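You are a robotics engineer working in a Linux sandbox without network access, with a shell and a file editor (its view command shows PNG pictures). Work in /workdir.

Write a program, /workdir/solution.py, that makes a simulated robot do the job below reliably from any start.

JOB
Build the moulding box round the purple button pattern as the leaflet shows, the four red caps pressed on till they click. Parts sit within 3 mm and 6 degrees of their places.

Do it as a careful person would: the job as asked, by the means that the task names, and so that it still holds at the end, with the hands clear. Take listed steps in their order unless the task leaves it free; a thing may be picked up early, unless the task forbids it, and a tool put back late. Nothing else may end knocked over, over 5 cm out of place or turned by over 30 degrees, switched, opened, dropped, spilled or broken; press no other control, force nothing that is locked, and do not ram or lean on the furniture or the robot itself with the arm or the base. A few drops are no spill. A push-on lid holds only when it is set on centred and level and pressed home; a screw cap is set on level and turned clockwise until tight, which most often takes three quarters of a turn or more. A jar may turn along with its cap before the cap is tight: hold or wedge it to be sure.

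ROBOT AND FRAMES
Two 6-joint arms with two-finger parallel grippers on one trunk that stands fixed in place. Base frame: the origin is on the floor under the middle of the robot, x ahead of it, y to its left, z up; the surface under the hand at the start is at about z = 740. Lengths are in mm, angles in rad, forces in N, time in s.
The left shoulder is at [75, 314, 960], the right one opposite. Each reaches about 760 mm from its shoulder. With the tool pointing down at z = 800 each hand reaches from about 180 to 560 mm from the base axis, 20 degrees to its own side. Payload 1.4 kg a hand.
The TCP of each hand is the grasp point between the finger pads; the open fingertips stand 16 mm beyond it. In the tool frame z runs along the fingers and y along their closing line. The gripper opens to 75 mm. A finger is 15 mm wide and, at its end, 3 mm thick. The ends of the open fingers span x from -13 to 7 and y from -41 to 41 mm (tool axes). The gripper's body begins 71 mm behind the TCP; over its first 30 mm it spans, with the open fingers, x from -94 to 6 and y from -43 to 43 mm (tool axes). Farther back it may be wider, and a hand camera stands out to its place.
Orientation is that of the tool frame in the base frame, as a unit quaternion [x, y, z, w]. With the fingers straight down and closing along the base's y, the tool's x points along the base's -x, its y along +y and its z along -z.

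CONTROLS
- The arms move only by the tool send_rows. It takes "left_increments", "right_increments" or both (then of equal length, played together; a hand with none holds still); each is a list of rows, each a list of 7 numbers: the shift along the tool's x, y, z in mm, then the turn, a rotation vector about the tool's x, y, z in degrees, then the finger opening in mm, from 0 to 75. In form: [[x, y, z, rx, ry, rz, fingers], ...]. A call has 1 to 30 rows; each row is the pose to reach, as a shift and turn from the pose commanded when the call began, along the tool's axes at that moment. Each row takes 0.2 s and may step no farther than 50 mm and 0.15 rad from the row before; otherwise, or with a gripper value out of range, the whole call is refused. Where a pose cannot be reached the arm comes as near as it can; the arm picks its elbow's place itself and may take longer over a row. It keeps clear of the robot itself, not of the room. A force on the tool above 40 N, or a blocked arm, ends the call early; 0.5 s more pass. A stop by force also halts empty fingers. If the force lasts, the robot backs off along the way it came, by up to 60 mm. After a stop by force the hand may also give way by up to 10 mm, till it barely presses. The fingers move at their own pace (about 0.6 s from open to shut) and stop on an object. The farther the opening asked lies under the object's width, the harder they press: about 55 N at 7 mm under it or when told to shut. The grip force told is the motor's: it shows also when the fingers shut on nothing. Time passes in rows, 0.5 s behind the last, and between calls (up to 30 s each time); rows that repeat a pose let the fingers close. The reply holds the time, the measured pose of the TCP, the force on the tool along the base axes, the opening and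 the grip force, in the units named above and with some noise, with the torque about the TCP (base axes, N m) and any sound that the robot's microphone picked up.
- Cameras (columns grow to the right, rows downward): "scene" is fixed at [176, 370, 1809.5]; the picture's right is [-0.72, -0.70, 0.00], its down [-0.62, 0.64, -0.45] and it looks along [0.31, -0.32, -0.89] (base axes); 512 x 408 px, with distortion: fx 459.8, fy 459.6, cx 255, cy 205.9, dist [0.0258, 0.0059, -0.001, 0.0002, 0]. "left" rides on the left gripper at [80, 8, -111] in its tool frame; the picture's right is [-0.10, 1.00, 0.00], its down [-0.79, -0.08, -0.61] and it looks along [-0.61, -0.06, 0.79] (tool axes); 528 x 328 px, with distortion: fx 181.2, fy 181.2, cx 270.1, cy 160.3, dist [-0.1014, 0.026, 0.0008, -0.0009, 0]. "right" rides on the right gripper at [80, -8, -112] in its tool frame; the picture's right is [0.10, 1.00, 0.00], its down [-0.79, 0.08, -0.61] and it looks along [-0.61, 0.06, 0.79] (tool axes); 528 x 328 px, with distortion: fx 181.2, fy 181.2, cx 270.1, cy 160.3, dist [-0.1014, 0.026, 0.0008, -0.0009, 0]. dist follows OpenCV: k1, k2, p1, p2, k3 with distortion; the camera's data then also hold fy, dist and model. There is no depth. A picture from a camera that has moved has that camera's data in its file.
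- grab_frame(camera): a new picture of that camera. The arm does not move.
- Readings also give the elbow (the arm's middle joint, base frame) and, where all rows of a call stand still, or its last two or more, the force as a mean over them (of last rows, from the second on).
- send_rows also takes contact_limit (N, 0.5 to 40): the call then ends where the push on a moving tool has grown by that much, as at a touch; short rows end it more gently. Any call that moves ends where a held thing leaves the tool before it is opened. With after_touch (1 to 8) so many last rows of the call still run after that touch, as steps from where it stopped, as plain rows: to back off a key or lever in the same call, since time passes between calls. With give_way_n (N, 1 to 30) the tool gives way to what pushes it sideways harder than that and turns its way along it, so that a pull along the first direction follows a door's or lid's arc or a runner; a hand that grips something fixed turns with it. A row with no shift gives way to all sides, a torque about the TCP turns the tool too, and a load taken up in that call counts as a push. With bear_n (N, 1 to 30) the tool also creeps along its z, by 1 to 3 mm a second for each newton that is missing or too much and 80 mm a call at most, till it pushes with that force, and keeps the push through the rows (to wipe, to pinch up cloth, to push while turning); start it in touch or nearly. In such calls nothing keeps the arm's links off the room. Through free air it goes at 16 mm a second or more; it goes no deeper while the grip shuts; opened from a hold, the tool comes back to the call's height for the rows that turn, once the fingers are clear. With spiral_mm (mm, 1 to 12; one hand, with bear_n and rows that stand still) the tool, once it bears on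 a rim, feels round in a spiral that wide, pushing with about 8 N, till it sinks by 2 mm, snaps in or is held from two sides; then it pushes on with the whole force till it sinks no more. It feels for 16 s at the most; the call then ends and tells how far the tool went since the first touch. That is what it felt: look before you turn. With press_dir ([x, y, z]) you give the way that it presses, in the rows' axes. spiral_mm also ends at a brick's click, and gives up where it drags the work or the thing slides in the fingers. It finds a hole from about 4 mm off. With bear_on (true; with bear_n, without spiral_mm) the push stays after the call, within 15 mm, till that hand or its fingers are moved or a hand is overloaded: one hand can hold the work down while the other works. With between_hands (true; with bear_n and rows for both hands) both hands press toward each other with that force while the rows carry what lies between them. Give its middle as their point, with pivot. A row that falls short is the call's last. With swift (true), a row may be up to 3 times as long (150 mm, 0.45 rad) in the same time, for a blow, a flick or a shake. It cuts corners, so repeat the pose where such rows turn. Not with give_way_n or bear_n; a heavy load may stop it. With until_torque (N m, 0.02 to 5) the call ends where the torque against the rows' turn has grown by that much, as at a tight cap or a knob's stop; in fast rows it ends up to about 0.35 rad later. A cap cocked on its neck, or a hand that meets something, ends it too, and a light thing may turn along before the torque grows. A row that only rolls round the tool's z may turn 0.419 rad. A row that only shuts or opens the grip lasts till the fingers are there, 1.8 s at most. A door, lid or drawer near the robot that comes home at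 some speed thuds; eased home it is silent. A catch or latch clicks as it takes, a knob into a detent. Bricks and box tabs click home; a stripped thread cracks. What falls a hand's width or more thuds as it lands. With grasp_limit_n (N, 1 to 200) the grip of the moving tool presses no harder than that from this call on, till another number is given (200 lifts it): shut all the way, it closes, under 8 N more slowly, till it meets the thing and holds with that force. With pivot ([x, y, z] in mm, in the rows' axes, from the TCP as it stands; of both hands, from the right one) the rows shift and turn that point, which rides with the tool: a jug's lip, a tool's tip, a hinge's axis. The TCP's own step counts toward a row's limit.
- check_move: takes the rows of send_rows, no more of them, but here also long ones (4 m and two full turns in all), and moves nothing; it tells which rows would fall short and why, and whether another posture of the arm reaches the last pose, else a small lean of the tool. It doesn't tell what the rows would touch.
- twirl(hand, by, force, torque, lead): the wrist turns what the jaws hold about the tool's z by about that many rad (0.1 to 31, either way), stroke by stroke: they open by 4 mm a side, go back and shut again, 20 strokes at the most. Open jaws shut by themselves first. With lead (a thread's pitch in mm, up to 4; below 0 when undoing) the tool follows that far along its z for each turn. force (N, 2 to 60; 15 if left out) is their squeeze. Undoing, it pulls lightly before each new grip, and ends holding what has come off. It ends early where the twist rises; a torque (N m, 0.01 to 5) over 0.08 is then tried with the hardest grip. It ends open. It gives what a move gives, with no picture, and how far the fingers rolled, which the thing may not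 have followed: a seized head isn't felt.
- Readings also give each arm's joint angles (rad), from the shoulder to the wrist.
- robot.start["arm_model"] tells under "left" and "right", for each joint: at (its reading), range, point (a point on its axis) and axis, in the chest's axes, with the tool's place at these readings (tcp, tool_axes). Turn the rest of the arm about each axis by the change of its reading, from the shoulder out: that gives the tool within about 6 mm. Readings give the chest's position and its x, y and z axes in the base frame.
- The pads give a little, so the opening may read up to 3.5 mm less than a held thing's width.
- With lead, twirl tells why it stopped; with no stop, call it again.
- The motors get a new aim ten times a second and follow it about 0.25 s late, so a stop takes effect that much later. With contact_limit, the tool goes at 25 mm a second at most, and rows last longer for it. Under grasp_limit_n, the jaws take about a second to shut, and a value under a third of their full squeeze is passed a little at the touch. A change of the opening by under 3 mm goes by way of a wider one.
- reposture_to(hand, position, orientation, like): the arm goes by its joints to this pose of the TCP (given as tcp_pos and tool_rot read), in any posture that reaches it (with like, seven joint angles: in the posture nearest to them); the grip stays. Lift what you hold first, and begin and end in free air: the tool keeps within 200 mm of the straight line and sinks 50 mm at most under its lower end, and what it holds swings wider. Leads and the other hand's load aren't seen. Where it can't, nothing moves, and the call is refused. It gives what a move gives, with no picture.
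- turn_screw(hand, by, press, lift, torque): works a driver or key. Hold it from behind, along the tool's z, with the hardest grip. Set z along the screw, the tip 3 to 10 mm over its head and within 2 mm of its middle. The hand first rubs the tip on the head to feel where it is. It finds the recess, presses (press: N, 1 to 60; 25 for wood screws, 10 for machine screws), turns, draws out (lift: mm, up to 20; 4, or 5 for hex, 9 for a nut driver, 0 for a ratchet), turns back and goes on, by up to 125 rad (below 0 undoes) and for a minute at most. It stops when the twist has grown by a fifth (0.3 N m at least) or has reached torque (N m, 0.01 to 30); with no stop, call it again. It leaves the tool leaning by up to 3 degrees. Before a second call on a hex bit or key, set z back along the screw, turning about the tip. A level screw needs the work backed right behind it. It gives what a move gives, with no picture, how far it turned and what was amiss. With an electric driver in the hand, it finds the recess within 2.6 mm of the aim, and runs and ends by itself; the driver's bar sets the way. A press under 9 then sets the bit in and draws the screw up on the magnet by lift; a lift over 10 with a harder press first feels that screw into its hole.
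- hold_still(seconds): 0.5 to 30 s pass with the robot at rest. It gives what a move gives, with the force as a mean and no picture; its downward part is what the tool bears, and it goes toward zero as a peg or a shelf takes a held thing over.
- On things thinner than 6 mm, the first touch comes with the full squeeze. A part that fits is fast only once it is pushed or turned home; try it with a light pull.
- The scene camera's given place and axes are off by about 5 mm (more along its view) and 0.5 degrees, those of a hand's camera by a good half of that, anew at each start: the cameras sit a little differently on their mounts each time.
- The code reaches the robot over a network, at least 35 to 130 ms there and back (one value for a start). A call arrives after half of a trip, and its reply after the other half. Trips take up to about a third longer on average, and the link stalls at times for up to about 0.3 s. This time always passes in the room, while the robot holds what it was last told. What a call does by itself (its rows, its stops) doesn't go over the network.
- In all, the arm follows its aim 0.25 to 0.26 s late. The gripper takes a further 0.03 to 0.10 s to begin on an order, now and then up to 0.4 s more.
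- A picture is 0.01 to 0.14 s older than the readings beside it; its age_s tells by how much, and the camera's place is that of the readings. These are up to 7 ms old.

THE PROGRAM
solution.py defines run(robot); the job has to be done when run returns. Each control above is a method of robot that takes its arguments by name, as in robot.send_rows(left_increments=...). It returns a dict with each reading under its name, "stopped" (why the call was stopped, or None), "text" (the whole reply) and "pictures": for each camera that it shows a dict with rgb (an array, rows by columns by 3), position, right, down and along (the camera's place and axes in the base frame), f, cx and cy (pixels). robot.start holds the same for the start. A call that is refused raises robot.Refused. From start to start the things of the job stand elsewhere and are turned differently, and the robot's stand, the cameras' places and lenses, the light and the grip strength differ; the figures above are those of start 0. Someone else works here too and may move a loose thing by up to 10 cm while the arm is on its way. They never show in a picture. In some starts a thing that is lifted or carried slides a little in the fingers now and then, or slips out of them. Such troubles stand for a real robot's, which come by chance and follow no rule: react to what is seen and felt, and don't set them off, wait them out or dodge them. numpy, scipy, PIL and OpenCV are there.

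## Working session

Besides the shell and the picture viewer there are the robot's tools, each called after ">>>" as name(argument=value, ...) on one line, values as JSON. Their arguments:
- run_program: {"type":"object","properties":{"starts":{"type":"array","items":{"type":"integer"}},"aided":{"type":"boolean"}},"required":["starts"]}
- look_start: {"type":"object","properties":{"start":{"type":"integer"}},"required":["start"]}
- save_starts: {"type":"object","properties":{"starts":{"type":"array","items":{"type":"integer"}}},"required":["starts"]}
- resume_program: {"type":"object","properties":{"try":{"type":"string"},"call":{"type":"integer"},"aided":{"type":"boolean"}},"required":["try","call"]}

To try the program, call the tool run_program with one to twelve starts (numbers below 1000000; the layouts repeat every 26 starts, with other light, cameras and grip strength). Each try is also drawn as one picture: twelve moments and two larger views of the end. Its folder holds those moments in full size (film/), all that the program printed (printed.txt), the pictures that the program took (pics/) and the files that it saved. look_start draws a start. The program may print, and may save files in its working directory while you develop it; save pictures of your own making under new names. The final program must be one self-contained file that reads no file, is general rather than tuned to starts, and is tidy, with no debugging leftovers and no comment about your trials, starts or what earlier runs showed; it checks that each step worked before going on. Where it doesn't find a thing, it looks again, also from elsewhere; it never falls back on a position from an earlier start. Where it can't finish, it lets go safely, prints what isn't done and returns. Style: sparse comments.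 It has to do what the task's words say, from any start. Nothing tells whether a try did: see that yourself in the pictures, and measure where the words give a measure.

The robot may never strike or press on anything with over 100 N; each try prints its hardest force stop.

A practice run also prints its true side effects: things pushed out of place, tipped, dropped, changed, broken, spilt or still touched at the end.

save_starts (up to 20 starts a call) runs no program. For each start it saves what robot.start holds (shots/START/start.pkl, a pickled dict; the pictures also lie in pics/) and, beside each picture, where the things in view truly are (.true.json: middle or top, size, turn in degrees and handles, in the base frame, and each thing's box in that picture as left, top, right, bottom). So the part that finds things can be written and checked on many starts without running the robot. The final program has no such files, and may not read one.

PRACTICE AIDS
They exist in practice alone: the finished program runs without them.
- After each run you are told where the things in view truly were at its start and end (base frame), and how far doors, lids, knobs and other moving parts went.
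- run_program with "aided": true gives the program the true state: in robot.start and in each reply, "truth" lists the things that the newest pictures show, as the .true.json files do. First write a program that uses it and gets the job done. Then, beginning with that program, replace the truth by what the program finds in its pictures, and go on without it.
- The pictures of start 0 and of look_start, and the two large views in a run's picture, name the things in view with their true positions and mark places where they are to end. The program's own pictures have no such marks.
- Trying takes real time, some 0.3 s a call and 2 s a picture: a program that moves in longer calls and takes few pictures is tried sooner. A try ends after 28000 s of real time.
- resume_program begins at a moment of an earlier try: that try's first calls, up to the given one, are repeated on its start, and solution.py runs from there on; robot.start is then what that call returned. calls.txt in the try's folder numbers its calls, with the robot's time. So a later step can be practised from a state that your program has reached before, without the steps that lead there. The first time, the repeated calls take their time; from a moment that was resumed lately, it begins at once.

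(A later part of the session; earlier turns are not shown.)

View /workdir/w/m0.png

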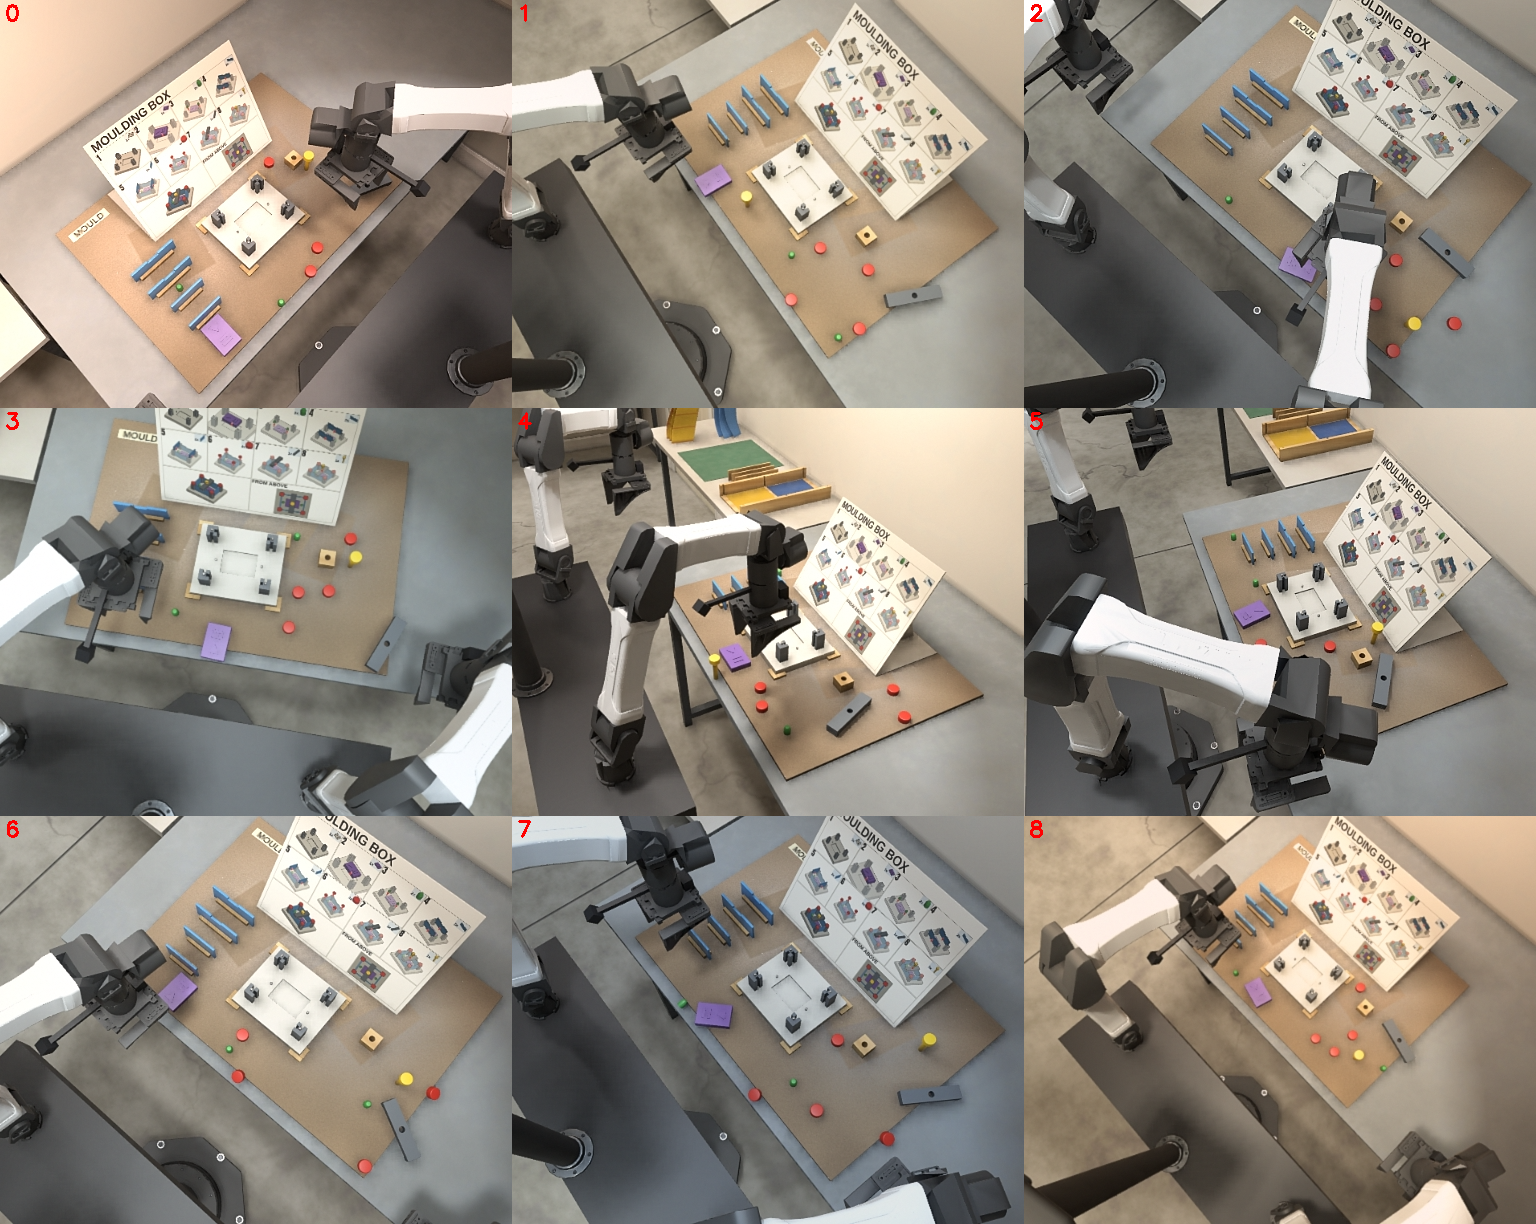

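View /workdir/w/m1.png

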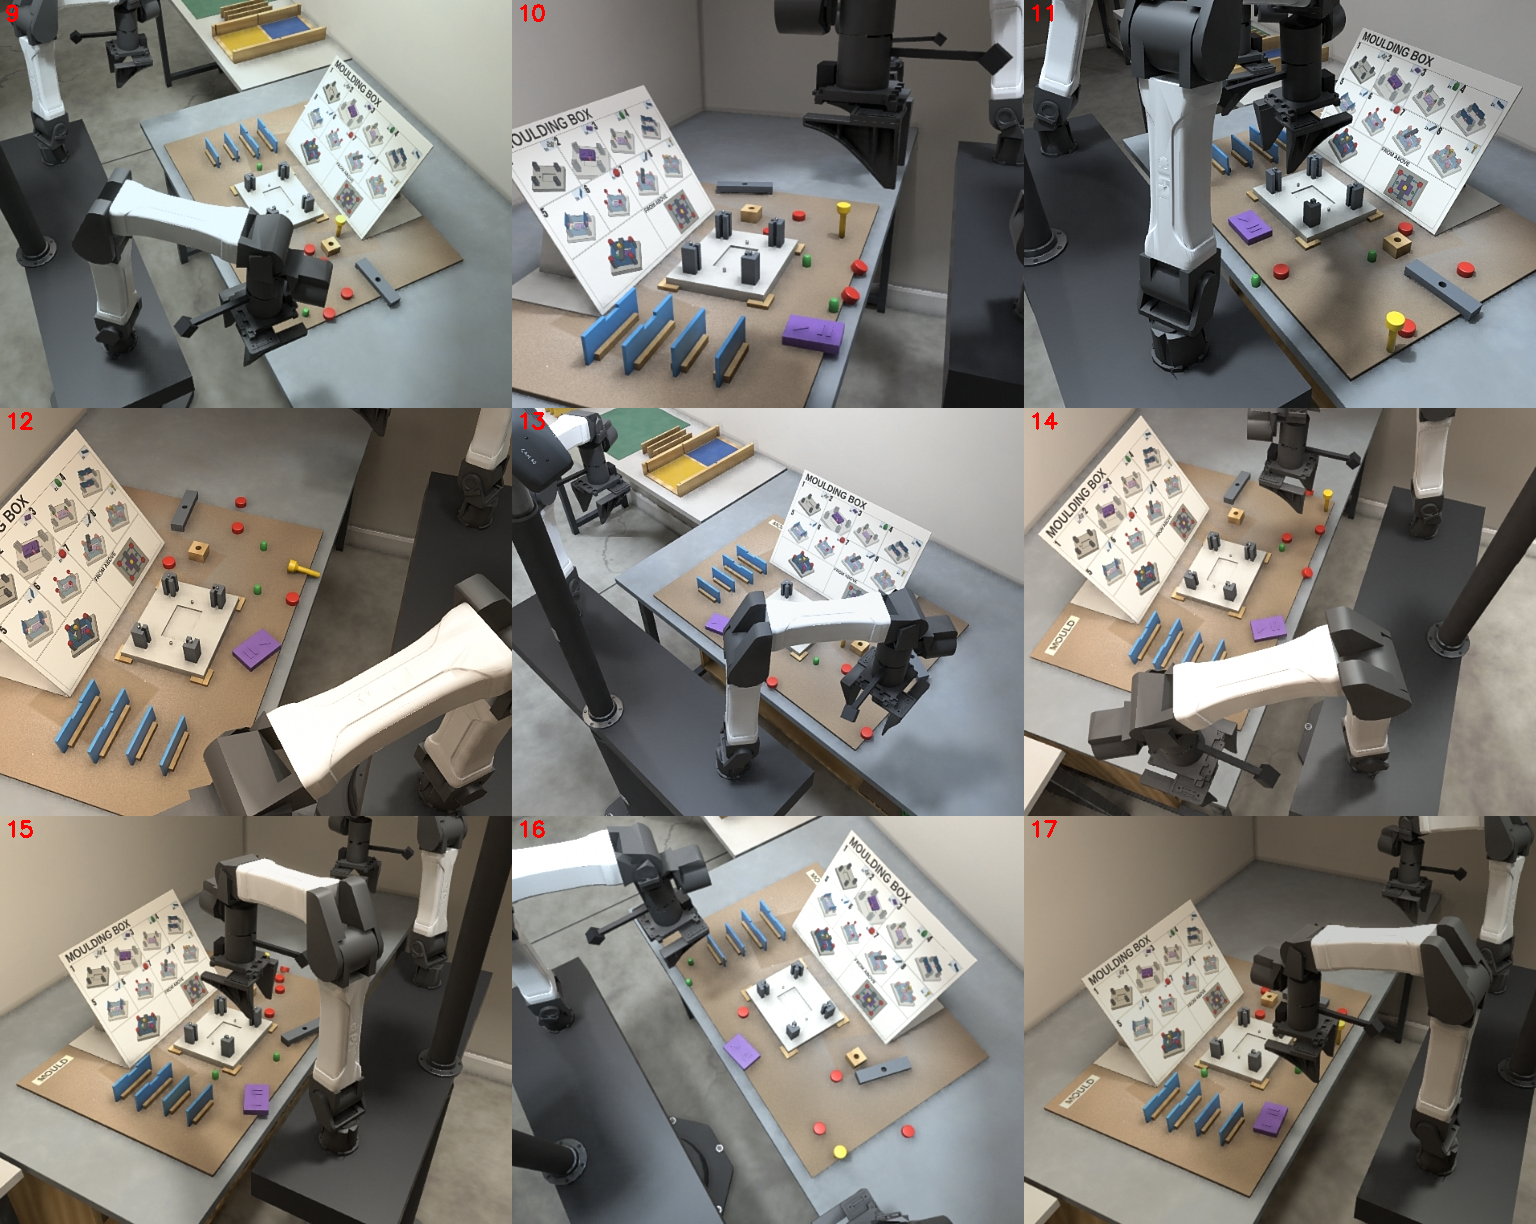

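View /workdir/w/m2.png

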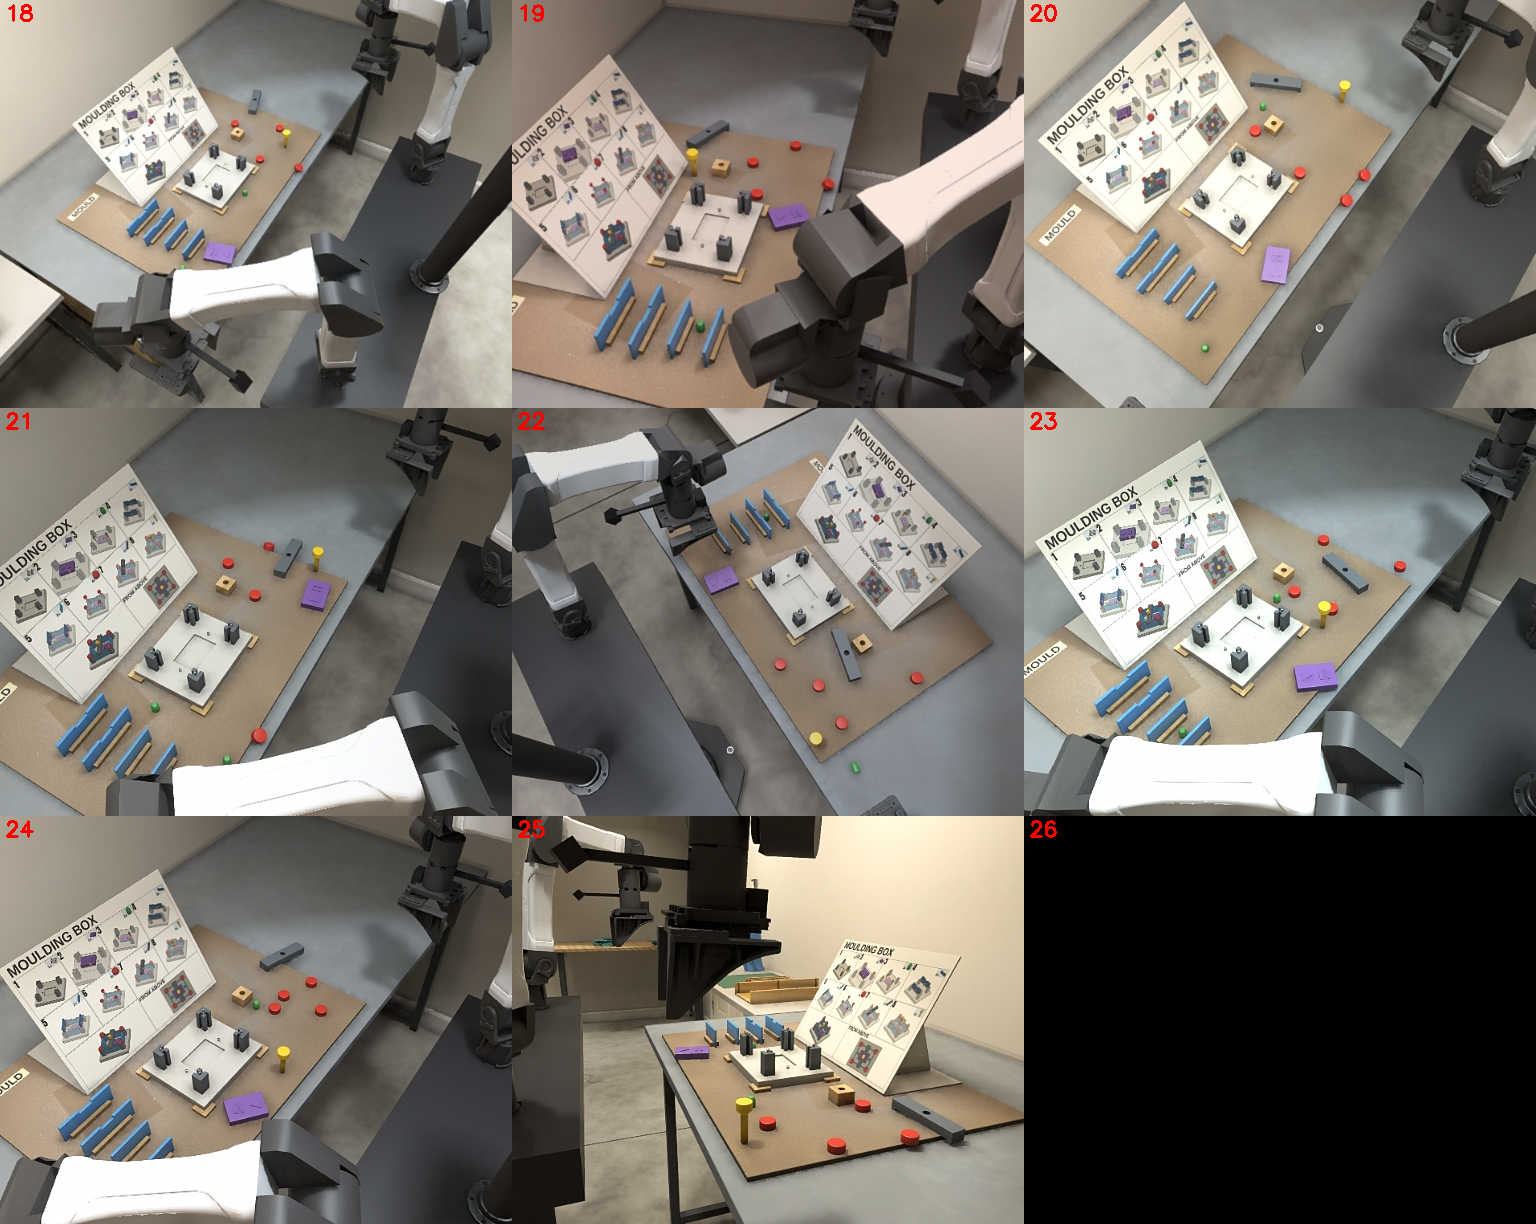

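>>> look_start(start=3)

```text
time_s: 0.0
left_tcp_pos: [320.3, 101.2, 973.0]
left_tool_rot: [0.009, 1.0, 0.001, 0.01]
left_contact_force: [-0.2, 0.0, -0.1]
left_ft_torque: [0.01, -0.03, -0.02]
left_width: 75.0
left_finger_force: 0.0
left_joint angles: [0.586, 0.34, 0.0, 1.45, 1.335, 1.583, 0.569]
left_elbow: [151.5, 240.5, 1206.8]
right_tcp_pos: [245.9, -481.8, 969.2]
right_tool_rot: [0.007, 1.0, 0.004, -0.002]
right_contact_force: [0.1, -0.1, -0.8]
right_ft_torque: [-0.04, -0.05, -0.01]
right_width: 74.9
right_finger_force: 0.0
right_joint angles: [-0.672, 0.087, 0.0, 1.777, 1.283, 1.569, -0.658]
right_elbow: [94.7, -327.4, 1224.1]
chest position: [0.0, -0.2, 959.9]
chest axes: [[1.0, 0.0004, 0.0], [-0.0004, 1.0, 0.0], [0.0, 0.0, 1.0]]
pictures: runs/003_start3/pics/000_scene.png, runs/003_start3/pics/000_right.png, runs/003_start3/pics/000_left.png
```

```bash
cd /workdir; python3 -c "
import cv2, numpy as np
ims=[cv2.imread(f'shots/{i}/pics/000_{c}.png') for i,c in [(0,'right'),(3,'left'),(11,'right'),(17,'left')]]
cv2.imwrite('w/a.png',cv2.resize(np.vstack([np.hstack(ims[:2]),np.hstack(ims[2:])]),None,fx=1.6,fy=1.6,interpolation=cv2.INTER_CUBIC))
"
python3 -c "
import pickle,numpy as np
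np.set_printoptions(precision=3,suppress=True,linewidth=200)
from scipy.spatial.transform import Rotation as R
for i in range(26):
    d=pickle.load(open(f'shots/{i}/start.pkl','rb'))
    s=f'{i} ch {d[\"chest position\"]} '
    for h in ['left','right']:
        p=d['pictures'][h]; Rt=R.from_quat(d[h+'_tool_rot']).as_matrix()
        s+=f\"{h[0]} {d[h+'_tcp_pos']} cam {np.round(Rt.T@(p['position']-d[h+'_tcp_pos']),0)} {np.round(Rt.T@p['along'],2)} f{p['f']} {p['rgb'].shape[:2]} \"
    p=d['pictures']['scene']
    s+=f\"sc {p['position']} f{p['f']} {p['rgb'].shape[:2]}\"
    print(s)
"
```

```text
0 ch [-0.1, 0.1, 960.2] l [228.4, 498.8, 1001.8] cam [  80.    7. -112.] [-0.61 -0.06  0.79] f181.2 (328, 528) r [318.7, -99.9, 973.2] cam [  80.   -8. -112.] [-0.61  0.06  0.79] f181.2 (328, 528) sc [ 176.   370.  1809.5] f459.8 (408, 512)
1 ch [-0.0, -0.0, 960.0] l [313.3, 245.2, 970.3] cam [  80.    7. -112.] [-0.61 -0.06  0.79] f181.2 (328, 528) r [286.5, -426.4, 969.6] cam [  80.   -8. -112.] [-0.61  0.06  0.79] f181.2 (328, 528) sc [ 289.  -231.5 1839.2] f462.1 (408, 512)
2 ch [-0.2, 0.1, 960.0] l [269.4, 455.5, 968.5] cam [  80.    8. -112.] [-0.61 -0.06  0.79] f181.2 (328, 528) r [310.3, -121.3, 973.1] cam [  80.   -7. -112.] [-0.61  0.06  0.79] f181.2 (328, 528) sc [ 177.7 -146.  1825.1] f485.8 (408, 512)
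3 ch [0.0, -0.2, 959.9] l [320.3, 101.2, 973.0] cam [  80.    8. -112.] [-0.61 -0.06  0.79] f181.2 (328, 528) r [245.9, -481.8, 969.2] cam [  80.   -7. -112.] [-0.61  0.06  0.79] f181.2 (328, 528) sc [ 187.6 -148.3 1817.1] f478.7 (408, 512)
4 ch [-0.2, 0.1, 959.9] l [265.2, 465.0, 998.9] cam [  80.    7. -112.] [-0.61 -0.06  0.79] f181.2 (328, 528) r [368.9, -197.3, 973.0] cam [  80.   -8. -112.] [-0.61  0.06  0.79] f181.2 (328, 528) sc [  31.3 -961.3 1694.4] f541.9 (408, 512)
5 ch [0.0, 0.1, 959.9] l [252.7, 469.6, 969.6] cam [  80.    8. -111.] [-0.61 -0.06  0.79] f181.2 (328, 528) r [269.2, -454.1, 967.9] cam [  80.   -8. -112.] [-0.61  0.06  0.79] f181.2 (328, 528) sc [ 246.9 -636.6 1583. ] f407.7 (408, 512)
6 ch [0.0, 0.0, 959.8] l [306.6, 256.8, 971.3] cam [  80.    8. -112.] [-0.61 -0.06  0.79] f181.2 (328, 528) r [305.3, -377.6, 971.7] cam [  80.   -8. -112.] [-0.61  0.06  0.79] f181.2 (328, 528) sc [ 311.8  -69.4 1844.4] f496.6 (408, 512)
7 ch [-0.2, 0.1, 960.1] l [327.0, 226.2, 971.3] cam [  80.    8. -112.] [-0.61 -0.06  0.79] f181.2 (328, 528) r [279.1, -428.4, 969.7] cam [  80.   -8. -112.] [-0.61  0.06  0.79] f181.2 (328, 528) sc [ 174.  -318.  1779.7] f479.5 (408, 512)
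8 ch [0.0, 0.1, 960.0] l [345.6, 298.4, 972.2] cam [  80.    8. -112.] [-0.61 -0.06  0.79] f181.2 (328, 528) r [299.3, -391.9, 968.5] cam [  80.   -8. -112.] [-0.61  0.06  0.79] f181.2 (328, 528) sc [ 232.9 -104.4 1841.7] f371.6 (408, 512)
9 ch [0.1, -0.1, 960.0] l [281.5, 431.7, 970.0] cam [  80.    8. -111.] [-0.61 -0.06  0.79] f181.2 (328, 528) r [237.8, -491.4, 1026.5] cam [  80.   -7. -112.] [-0.61  0.06  0.79] f181.2 (328, 528) sc [  77.1 -895.  1839.5] f541.9 (408, 512)
10 ch [0.0, 0.0, 959.9] l [245.7, 306.5, 1026.9] cam [  80.    8. -112.] [-0.61 -0.06  0.79] f181.2 (328, 528) r [311.3, -359.3, 968.5] cam [  80.   -8. -112.] [-0.61  0.06  0.79] f181.2 (328, 528) sc [ 194.2  899.4 1219.8] f541.9 (408, 512)
11 ch [0.0, -0.1, 960.1] l [319.7, 98.1, 974.2] cam [  80.    8. -112.] [-0.61 -0.06  0.79] f181.2 (328, 528) r [310.4, -134.6, 977.7] cam [  80.   -8. -112.] [-0.61  0.06  0.79] f181.2 (328, 528) sc [ -57.2 -719.4 1369.3] f513.3 (408, 512)
12 ch [-0.0, 0.0, 960.0] l [228.5, 495.7, 968.7] cam [  80.    8. -112.] [-0.61 -0.06  0.79] f181.2 (328, 528) r [287.2, -424.3, 968.3] cam [  80.   -8. -112.] [-0.61  0.06  0.79] f181.2 (328, 528) sc [ 225.7  653.2 1620.3] f540.0 (408, 512)
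13 ch [0.0, 0.1, 960.1] l [275.9, 439.3, 994.4] cam [  80.    8. -112.] [-0.61 -0.06  0.79] f181.2 (328, 528) r [240.5, -481.1, 1031.2] cam [  81.   -7. -112.] [-0.61  0.06  0.79] f181.2 (328, 528) sc [-278.4 -706.2 1898.5] f541.9 (408, 512)
14 ch [0.0, -0.0, 959.8] l [274.1, 438.9, 969.1] cam [  81.    8. -112.] [-0.61 -0.06  0.79] f181.2 (328, 528) r [341.9, -196.2, 972.3] cam [  80.   -8. -112.] [-0.61  0.06  0.79] f181.2 (328, 528) sc [ 137.   570.7 1691.8] f457.1 (408, 512)
15 ch [0.0, 0.2, 960.0] l [280.6, 184.8, 1016.2] cam [  80.    8. -112.] [-0.61 -0.06  0.79] f181.2 (328, 528) r [282.4, -438.0, 1001.9] cam [  80.   -7. -112.] [-0.61  0.06  0.79] f181.2 (328, 528) sc [-119.2  943.4 1597.6] f541.9 (408, 512)
16 ch [0.1, 0.2, 960.2] l [322.8, 235.0, 1018.7] cam [  80.    8. -112.] [-0.61 -0.06  0.79] f181.2 (328, 528) r [290.2, -409.4, 968.0] cam [  81.   -8. -112.] [-0.61  0.06  0.79] f181.2 (328, 528) sc [ 237.9 -300.3 1783.9] f440.0 (408, 512)
17 ch [0.0, 0.0, 959.9] l [298.5, 264.9, 971.0] cam [  80.    8. -112.] [-0.61 -0.06  0.79] f181.2 (328, 528) r [291.6, -416.7, 966.3] cam [  80.   -8. -112.] [-0.61  0.06  0.79] f181.2 (328, 528) sc [  44.1  963.8 1664.6] f541.9 (408, 512)
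18 ch [-0.2, -0.1, 959.9] l [274.0, 450.2, 968.5] cam [  80.    8. -112.] [-0.61 -0.06  0.79] f181.2 (328, 528) r [254.3, -474.0, 993.1] cam [  80.   -8. -112.] [-0.61  0.06  0.79] f181.2 (328, 528) sc [  92.9  554.2 1686.9] f382.7 (408, 512)
19 ch [-0.0, 0.0, 960.2] l [235.9, 492.3, 969.5] cam [  80.    8. -112.] [-0.61 -0.06  0.79] f181.2 (328, 528) r [285.5, -429.7, 969.4] cam [  80.   -8. -112.] [-0.61  0.06  0.79] f181.2 (328, 528) sc [ 269.3  769.6 1517.6] f513.2 (408, 512)
20 ch [-0.2, -0.1, 959.9] l [253.9, 473.2, 1007.1] cam [  80.    8. -112.] [-0.61 -0.06  0.79] f181.2 (328, 528) r [272.3, -449.8, 969.3] cam [  80.   -8. -112.] [-0.61  0.06  0.79] f181.2 (328, 528) sc [ 156.7  310.4 1815.9] f492.3 (408, 512)
21 ch [-0.1, 0.1, 959.9] l [254.0, 476.1, 994.1] cam [  81.    8. -112.] [-0.61 -0.06  0.79] f181.2 (328, 528) r [271.7, -448.0, 971.0] cam [  80.   -8. -112.] [-0.61  0.06  0.79] f181.2 (328, 528) sc [ 154.4  547.1 1662.6] f501.6 (408, 512)
22 ch [0.1, 0.0, 960.0] l [329.2, 316.7, 971.8] cam [  79.    8. -112.] [-0.61 -0.06  0.79] f181.2 (328, 528) r [296.7, -398.4, 969.3] cam [  80.   -8. -112.] [-0.61  0.06  0.79] f181.2 (328, 528) sc [ 205.8 -250.  1805. ] f449.7 (408, 512)
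23 ch [0.0, -0.1, 959.9] l [271.4, 445.7, 969.8] cam [  80.    8. -112.] [-0.61 -0.06  0.79] f181.2 (328, 528) r [251.0, -477.1, 969.1] cam [  80.   -8. -112.] [-0.61  0.06  0.79] f181.2 (328, 528) sc [  72.4  484.3 1645.3] f541.9 (408, 512)
24 ch [-0.1, 0.0, 960.1] l [267.9, 453.5, 969.4] cam [  80.    8. -112.] [-0.61 -0.06  0.79] f181.2 (328, 528) r [257.1, -471.4, 968.6] cam [  80.   -7. -112.] [-0.61  0.06  0.79] f181.2 (328, 528) sc [  47.9  515.4 1671.5] f541.9 (408, 512)
25 ch [0.1, -0.0, 959.9] l [265.8, 456.6, 1003.2] cam [  80.    8. -112.] [-0.61 -0.06  0.79] f181.2 (328, 528) r [257.3, -466.9, 1023.1] cam [  81.   -8. -111.] [-0.61  0.06  0.79] f181.2 (328, 528) sc [ 185.2 -922.9 1114.2] f460.0 (408, 512)
```

View /workdir/w/a.png

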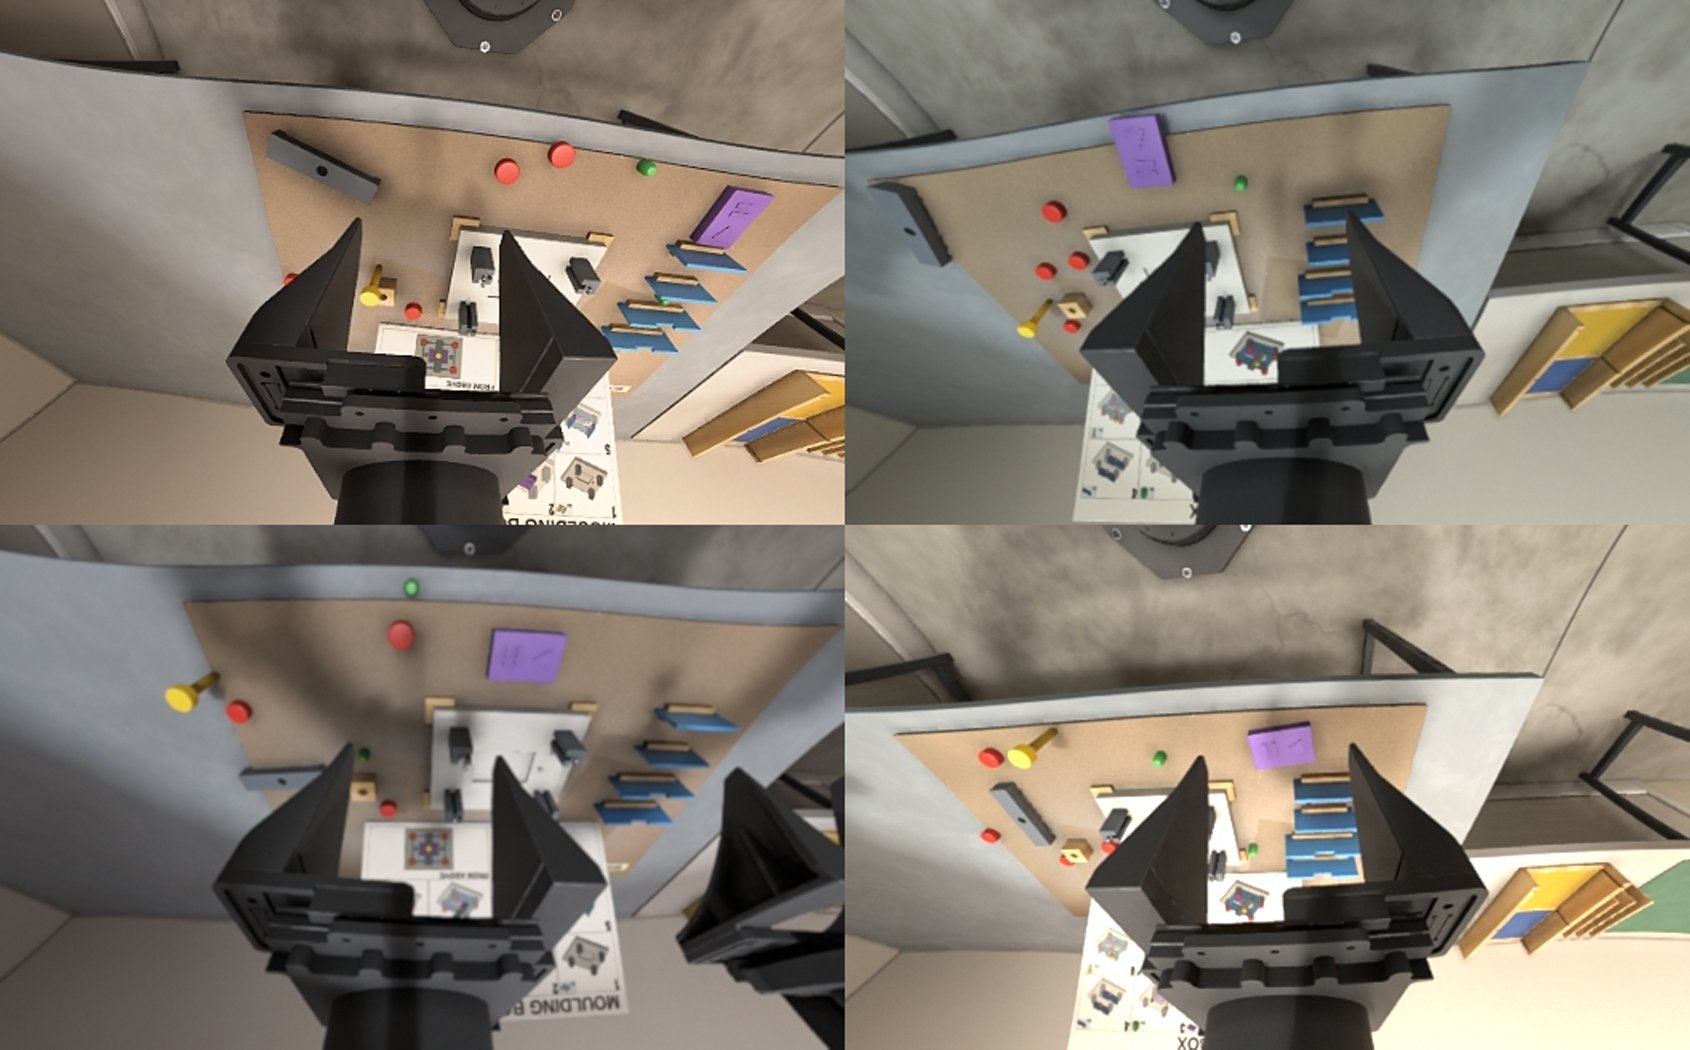

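View /workdir/runs/003_start3/pics/000_scene.png

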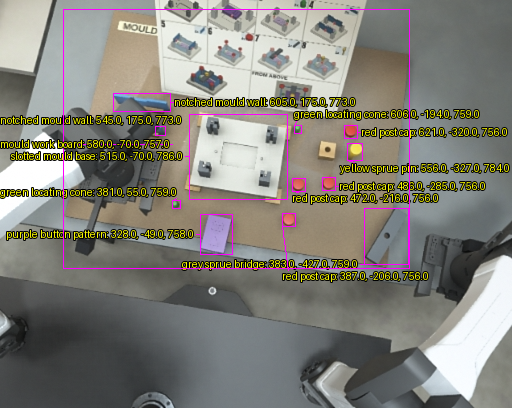

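```bash
mkdir -p /workdir/src && cd /workdir && cat > src/explore_lib.py <<'EOF'
import math, pickle, time
import numpy as np
from scipy.spatial.transform import Rotation as Rot

DOWN = np.diag([-1.0, 1.0, -1.0])
def rv(v): return Rot.from_rotvec(v).as_matrix()
def rz(d): return rv([0, 0, math.radians(d)])
def ry(d): return rv([0, math.radians(d), 0])
def rx(d): return rv([math.radians(d), 0, 0])
def logr(R): return Rot.from_matrix(R).as_rotvec()

class Kin:
    def __init__(self, m, chest):
        self.at = np.array(m['at']); self.rng = np.array(m['range'])
        self.pt = np.array(m['point']) + chest
        self.ax = np.array(m['axis'])
        self.J = [0, 1, 3, 4, 5, 6]
        for j in self.J: self.ax[j] /= np.linalg.norm(self.ax[j])
        self.p0 = np.array(m['tcp']) + chest
        self.R0 = Rot.from_matrix(np.array(m['tool_axes']).T).as_matrix()
    def fk(self, q, jac=False):
        R = np.eye(3); t = np.zeros(3); A = []; P = []
        for j in self.J:
            A.append(R @ self.ax[j]); P.append(R @ self.pt[j] + t)
            Rj = rv(self.ax[j] * (q[j] - self.at[j]))
            t = t + R @ (self.pt[j] - Rj @ self.pt[j]); R = R @ Rj
        p = R @ self.p0 + t
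        if jac:
            A = np.array(A); P = np.array(P)
            return p, R @ self.R0, np.vstack([np.cross(A, p - P).T, A.T])
        return p, R @ self.R0
    def ik(self, p, R, q):
        q = np.array(q, float); W = np.array([1, 1, 1, 200, 200, 200.])
        for _ in range(80):
            pc, Rc, J = self.fk(q, True)
            e = np.r_[p - pc, logr(R @ Rc.T)] * W
            if np.linalg.norm(e) < 0.02: break
            J = J * W[:, None]
            d = np.linalg.solve(J.T @ J + 25 * np.eye(6), J.T @ e)
            d *= min(1, 0.3 / max(1e-9, np.abs(d).max()))
            q[self.J] += d
            q = np.clip(q, self.rng[:, 0], self.rng[:, 1])
        return q, np.linalg.norm(e)

class Ex:
    def __init__(self, robot):
        self.robot = robot; s = robot.start; self.last = s; self.log = []
        self.cmd = {h: (np.array(s[h + '_tcp_pos']), Rot.from_quat(s[h + '_tool_rot']).as_matrix()) for h in ('left', 'right')}
        self.w = {'left': 75, 'right': 75}
        self.rec('start', s)
    def rec(self, tag, r):
        self.last = r
        self.log.append(dict(tag=tag, cmd=dict(self.cmd), wall=time.time(), **r))
    def pose(self, h): return np.array(self.last[h + '_tcp_pos']), Rot.from_quat(self.last[h + '_tool_rot']).as_matrix()
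    def move(self, h, p=None, R=None, w=None, step=30, hold=0, tag='move', **kw):
        p0, R0 = self.cmd[h]
        p = p0 if p is None else np.array(p, float); R = R0 if R is None else R
        w = self.w[h] if w is None else w
        d = R0.T @ (p - p0); a = logr(R0.T @ R)
        n = max(1, math.ceil(np.linalg.norm(d) / step), math.ceil(np.linalg.norm(a) / 0.13))
        rows = [[*map(float, d * k / n), *map(float, np.degrees(a) * k / n), float(w)] for k in range(1, n + 1)]
        rows += [rows[-1]] * hold
        r = self.robot.send_rows(**{h + '_increments': rows}, **kw)
        self.cmd[h] = (p, R); self.w[h] = w
        self.rec(tag, r)
        pm, Rm = self.pose(h)
        print(tag, h, 't', r['time_s'], 'cmd', p.round(1), 'err', (pm - p).round(1), np.degrees(logr(Rm @ R.T)).round(1), 'F', r[h + '_contact_force'], 'w', r[h+'_width'], r['stopped'], list(r['pictures']))
        return r
    def shot(self, c, tag='shot'):
        r = self.robot.grab_frame(camera=c); self.rec(tag, r); return r
    def save(self): pickle.dump(self.log, open('log.pkl', 'wb'))
EOF
cat > w/reach.py <<'EOF'
import sys; sys.path.insert(0,'src')
from explore_lib import *
np.set_printoptions(precision=2,suppress=True,linewidth=200)
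for s in [0,3,7]:
    d=pickle.load(open(f'shots/{s}/start.pkl','rb'))
    K=Kin(d['arm_model']['left'],np.array(d['chest position']))
    q=np.array([0,np.pi/2,0,0,0,np.pi/2,0])
    p,R,J=K.fk(q,True); print(p,R)
    # axes at that pose
    Rr=np.eye(3);t=np.zeros(3)
    for j in K.J:
        print(j,Rr@K.ax[j],Rr@K.pt[j]+t)
        Rj=rv(K.ax[j]*(q[j]-K.at[j])); t=t+Rr@(K.pt[j]-Rj@K.pt[j]); Rr=Rr@Rj
for yaw in [0,90]:
  for tilt in [0,10,20,30,40,50]:
    R=ry(-tilt)@rz(yaw)@DOWN
    q=K.at.copy()
    for x in range(400,900,2):
        q,e=K.ik(np.array([x,300,790.]),R,q)
        if e>0.5: break
    print(yaw,tilt,x,q)
EOF
python3 w/reach.py
```

```text
[829.24 300.08 976.32] [[ 0.  0.  1.]
 [ 0.  1. -0.]
 [-1.  0.  0.]]
0 [ 0.  0. -1.] [ 59.9 300.1 919.3]
1 [0. 1. 0.] [ 79.93 300.04 960.2 ]
3 [ 0.  1. -0.] [343.93 300.05 960.25]
4 [ 0.  1. -0.] [ 588.95  300.08 1020.27]
5 [-0.  0.  1.] [ 662.97  300.07 1059.81]
6 [-1.  0. -0.] [ 698.25  300.05 1020.23]
[829.27 299.84 975.91] [[-0.  0.  1.]
 [ 0.  1. -0.]
 [-1.  0. -0.]]
0 [ 0.  0. -1.] [ 60.  299.8 919. ]
1 [0. 1. 0.] [ 79.97 299.73 959.9 ]
3 [0. 1. 0.] [344.   299.76 959.9 ]
4 [0. 1. 0.] [ 589.01  299.74 1019.89]
5 [0. 0. 1.] [ 662.96  299.8  1059.47]
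6 [-1. -0.  0.] [ 698.32  299.82 1019.95]
[829.09 300.07 976.04] [[ 0.  0.  1.]
 [-0.  1. -0.]
 [-1. -0.  0.]]
0 [ 0.  0. -1.] [ 59.8 300.1 919.2]
1 [0. 1. 0.] [ 79.78 300.02 960.1 ]
3 [ 0.  1. -0.] [343.79 300.06 960.07]
4 [ 0.  1. -0.] [ 588.82  300.05 1020.08]
5 [-0. -0.  1.] [ 662.84  300.11 1059.55]
6 [-1.  0.  0.] [ 698.13  300.03 1020.01]
0 0 548 [0.   1.43 0.   0.24 1.47 1.57 0.  ]
0 10 590 [0.   1.43 0.   0.24 1.3  1.57 0.  ]
0 20 634 [0.   1.41 0.   0.29 1.09 1.57 0.  ]
0 30 676 [0.   1.45 0.   0.25 0.91 1.57 0.  ]
0 40 716 [0.   1.49 0.   0.24 0.71 1.57 0.  ]
0 50 754 [0.   1.49 0.   0.33 0.44 1.57 0.  ]
90 0 592 [-0.08  1.4   0.    0.32  1.42  1.57  1.49]
90 10 634 [-0.08  1.41  0.    0.31  1.25  1.56  1.49]
90 20 676 [-0.08  1.42  0.    0.32  1.04  1.54  1.5 ]
90 30 714 [-0.08  1.5   0.    0.24  0.88  1.53  1.5 ]
90 40 750 [-0.08  1.52  0.    0.28  0.64  1.52  1.51]
90 50 780 [-0.07  1.57  0.    0.31  0.39  1.51  1.52]
```

```bash
cd /workdir && grep -o '{"name": "moulding[^}]*}' shots/11/pics/*.true.json | head -3; grep -ho '"name": "[^"]*"' shots/*/pics/*.true.json | sort | uniq -c; grep -l handle shots/*/pics/*.true.json | head
cat > src/ex1.py <<'EOF'
def run(robot):
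    np.set_printoptions(precision=2, suppress=True, linewidth=200)
    E = Ex(robot)
    print(robot.start.keys())
    print(robot.start.get('truth'))
    try:
        h = 'right'
        E.move('left', [250, 520, 1000])
        r = E.move(h, [420, 0, 980], ry(-10) @ DOWN, hold=2); print(r['text'])
        r = E.shot(h); print(r['text'], r.keys())
        for y in (-90, 30, 130):
            E.move(h, [640, y, 960], ry(-50) @ DOWN, hold=2); E.shot(h)
            E.move(h, [700, y, 1010], ry(-55) @ DOWN, hold=2); E.shot(h)
        E.move(h, [620, 0, 900], ry(-45) @ DOWN, hold=2); E.shot(h)
        E.move(h, [600, -60, 880], ry(-40) @ DOWN, hold=2); E.shot(h)
        E.move(h, [560, 30, 900], ry(-20) @ DOWN, hold=2); E.shot(h)
        E.move(h, [520, 20, 870], ry(-20) @ DOWN, hold=2); E.shot(h)
        E.move(h, [500, -20, 860], rz(30) @ ry(-10) @ DOWN, hold=2); E.shot(h)
        E.move(h, [500, -30, 860], rz(30) @ ry(-40) @ DOWN, hold=2); E.shot(h)
        E.move(h, [430, -30, 830], rz(20) @ ry(-45) @ DOWN, hold=2); E.shot(h)
        E.move(h, [400, -20, 800], rz(20) @ ry(-45) @ DOWN, hold=2); E.shot(h)
        E.move(h, [400, -50, 900], rz(20) @ ry(-20) @ DOWN, hold=2); E.shot(h)
        E.move(h, [400, -240, 830], DOWN, hold=2); E.shot(h)
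        E.move(h, [390, -240, 800], ry(-40) @ DOWN, hold=2); E.shot(h)
        E.move(h, [470, -180, 860], ry(-40) @ DOWN, hold=2); E.shot(h)
        E.move(h, [300, -400, 980], DOWN, hold=2); E.shot('scene')
        h = 'left'
        E.move(h, [400, 280, 850], DOWN, hold=2); E.shot(h)
        E.move(h, [380, 280, 800], DOWN, hold=2); E.shot(h)
        E.move(h, [400, 280, 860], ry(-40) @ DOWN, hold=2); E.shot(h)
        E.move(h, [540, 280, 860], ry(-20) @ DOWN, hold=2); E.shot(h)
        E.move(h, [520, 280, 860], rz(-80) @ DOWN, hold=2); E.shot(h)
        E.move(h, [520, 100, 870], rz(-80) @ ry(-20) @ DOWN, hold=2); E.shot(h)
        E.move(h, [400, 130, 870], rz(-30) @ ry(-20) @ DOWN, hold=2); E.shot(h)
        E.move(h, [350, 135, 790], rz(-30) @ ry(-30) @ DOWN, hold=2); E.shot(h)
        E.move(h, [350, 200, 950], DOWN, hold=2); E.shot(h)
    finally:
        E.save()
EOF
cat src/explore_lib.py src/ex1.py > solution.py
```

```text
    153 "name": "green locating cone"
     78 "name": "grey sprue bridge"
      6 "name": "mould leaflet"
     36 "name": "mould work board"
    156 "name": "notched mould wall"
     78 "name": "purple button pattern"
    312 "name": "red post cap"
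    156 "name": "short mould wall"
     45 "name": "slotted mould base"
     78 "name": "yellow sprue pin"
```

>>> run_program(starts=[0], aided=true)

```text
start 0: the program ran to its end; ended at 60 s after 59 calls; force stops 0; side effects: none; picture: runs/004_start0/film.png
truly, at the start (base frame, mm): purple button pattern middle [369.0, 282.0, 758.0], turned 179.0 degrees; green locating cone middle [517.0, 275.0, 759.0], turned -149.0 degrees; notched mould wall middle [545.0, 275.0, 773.0], turned -90.0 degrees; short mould wall middle [425.0, 275.0, 773.0], turned -90.0 degrees; green locating cone middle [322.0, 135.0, 759.0], turned -106.0 degrees; notched mould wall middle [605.0, 275.0, 773.0], turned -90.0 degrees; short mould wall middle [485.0, 275.0, 773.0], turned -90.0 degrees; grey sprue bridge middle [370.0, -242.0, 759.0], turned -23.0 degrees; yellow sprue pin middle [521.0, -179.0, 784.0], turned -17.0 degrees; red post cap middle [569.0, -320.0, 756.0], turned -137.0 degrees; red post cap middle [323.0, 30.0, 756.0], turned -59.0 degrees; red post cap middle [605.0, -122.0, 756.0], turned -31.0 degrees; red post cap middle [351.0, -27.0, 756.0], turned -139.0 degrees; slotted mould base middle [515.0, 30.0, 786.0], turned -90.0 degrees; mould work board middle [580.0, 30.0, 757.0], turned -90.0 degrees
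truly, at the end (base frame, mm): purple button pattern middle [369.0, 282.0, 758.0], turned 179.0 degrees; green locating cone middle [517.0, 275.0, 759.0], turned -149.0 degrees; notched mould wall middle [545.0, 275.0, 773.0], turned -90.0 degrees; short mould wall middle [425.0, 275.0, 773.0], turned -90.0 degrees; green locating cone middle [322.0, 135.0, 759.0], turned -106.0 degrees; notched mould wall middle [605.0, 275.0, 773.0], turned -90.0 degrees; short mould wall middle [485.0, 275.0, 773.0], turned -90.0 degrees; grey sprue bridge middle [362.0, -241.0, 759.0], turned -20.0 degrees; yellow sprue pin middle [520.0, -213.0, 759.0], turned -4.0 degrees; red post cap middle [569.0, -320.0, 756.0], turned -137.0 degrees; red post cap middle [323.0, 30.0, 756.0], turned -59.0 degrees; red post cap middle [605.0, -122.0, 756.0], turned -31.0 degrees; red post cap middle [351.0, -27.0, 756.0], turned -139.0 degrees; slotted mould base middle [515.0, 30.0, 786.0], turned -90.0 degrees; mould work board middle [580.0, 30.0, 757.0], turned -90.0 degrees; mould leaflet middle [744.0, 30.0, 882.0], turned -90.0 degrees
. 900.] err [-111.  -102.3  -74.8] [-0.8  8.3 -0.6] F [10.4, 5.4, -2.6] w 74.8 None []
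move right t 15.8 cmd [600. -60. 880.] err [-114.  -102.   -71.3] [-0.5  8.7 -0.8] F [8.3, 4.9, -3.3] w 74.8 None []
move right t 17.9 cmd [560.  30. 900.] err [-107.4 -105.7  -46.9] [0.2 4.8 0.7] F [-10.4, -7.1, -0.9] w 74.8 None []
move right t 19.4 cmd [520.  20. 870.] err [-115.7 -109.4  -60.5] [-1.5  8.5  0.7] F [8.2, 4.8, -1.9] w 74.8 None []
move right t 21.5 cmd [500. -20. 860.] err [-109.7  -96.7  -51.6] [-0.   5.7 -0.5] F [3.2, 3.1, -1.6] w 74.8 None []
move right t 23.6 cmd [500. -30. 860.] err [-118.  -100.7  -56.9] [-1.1  8.5 -0.3] F [7.2, 4.9, -2.9] w 74.8 None []
move right t 25.4 cmd [430. -30. 830.] err [-124.5 -105.2  -44.9] [-0.6  8.7  1. ] F [5.2, 2.0, -4.4] w 74.8 None []
move right t 26.3 cmd [400. -20. 800.] err [ -94.4 -115.3  -14.8] [-0.6  8.7  1. ] F [5.1, 1.5, -5.3] w 74.8 None []
move right t 28.2 cmd [400. -50. 900.] err [ -77.9 -111.4   -9.1] [ 0.5  5.3 -0.2] F [-6.9, -2.4, -1.8] w 74.8 None []
move right t 30.8 cmd [ 400. -240.  830.] err [ -85.8 -106.8  -10. ] [ 1.3  5.4 -0.1] F [-7.6, 2.7, 0.2] w 74.8 None []
move right t 32.8 cmd [ 390. -240.  800.] err [ -90.9 -110.3   -7.7] [ 0.6 16.2 -0.2] F [7.0, 0.2, -3.5] w 74.8 None []
move right t 34.7 cmd [ 470. -180.  860.] err [ -70.3 -111.2  -21.1] [ 0.9 12.3  1.4] F [-6.6, -1.9, 0.8] w 74.8 None []
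move right t 37.7 cmd [ 300. -400.  980.] err [ -31.9 -104.3    5.1] [ 0.1 10.7 -0.3] F [-7.4, 6.3, -3.4] w 74.8 None []
move left t 41.1 cmd [400. 280. 850.] err [-9.3  4.3  3. ] [ 0.   1.  -0.5] F [-9.8, 1.2, 0.5] w 75.2 None []
move left t 42.6 cmd [380. 280. 800.] err [3.7 4.  9.1] [ 0.  -0.7 -0.3] F [0.5, 1.5, 3.7] w 75.2 None []
move left t 45.0 cmd [400. 280. 860.] err [-0.2  2.5 -5. ] [-0.4  1.7 -0.5] F [8.1, 1.0, -0.8] w 75.2 None []
move left t 47.1 cmd [540. 280. 860.] err [-0.6  0.4  8. ] [ 0.3 -1.3  0.1] F [-13.5, -0.4, -1.6] w 75.2 None []
move left t 50.6 cmd [520. 280. 860.] err [1.1 0.  6.4] [-0.9 -1.1  1.3] F [-11.0, 2.6, -0.6] w 75.2 None []
move left t 53.2 cmd [520. 100. 870.] err [-3.   7.8  4.1] [ 1.4 -0.1 -0.2] F [-14.2, 6.3, -1.9] w 75.2 None []
move left t 55.8 cmd [400. 130. 870.] err [-1.8  1.6 -7.9] [ 0.4  2.1 -0.6] F [6.7, -2.9, -0.8] w 75.2 None []
move left t 57.7 cmd [350. 135. 790.] err [-2.1 -0.6 -4.7] [ 0.6  1.6 -0.7] F [4.8, -1.7, -1.7] w 75.2 None []
move left t 60.0 cmd [350. 200. 950.] err [-3.2 -3.7 -1.5] [-0.6 -0.3 -0.9] F [-9.3, 2.2, -3.5] w 75.2 None []
```

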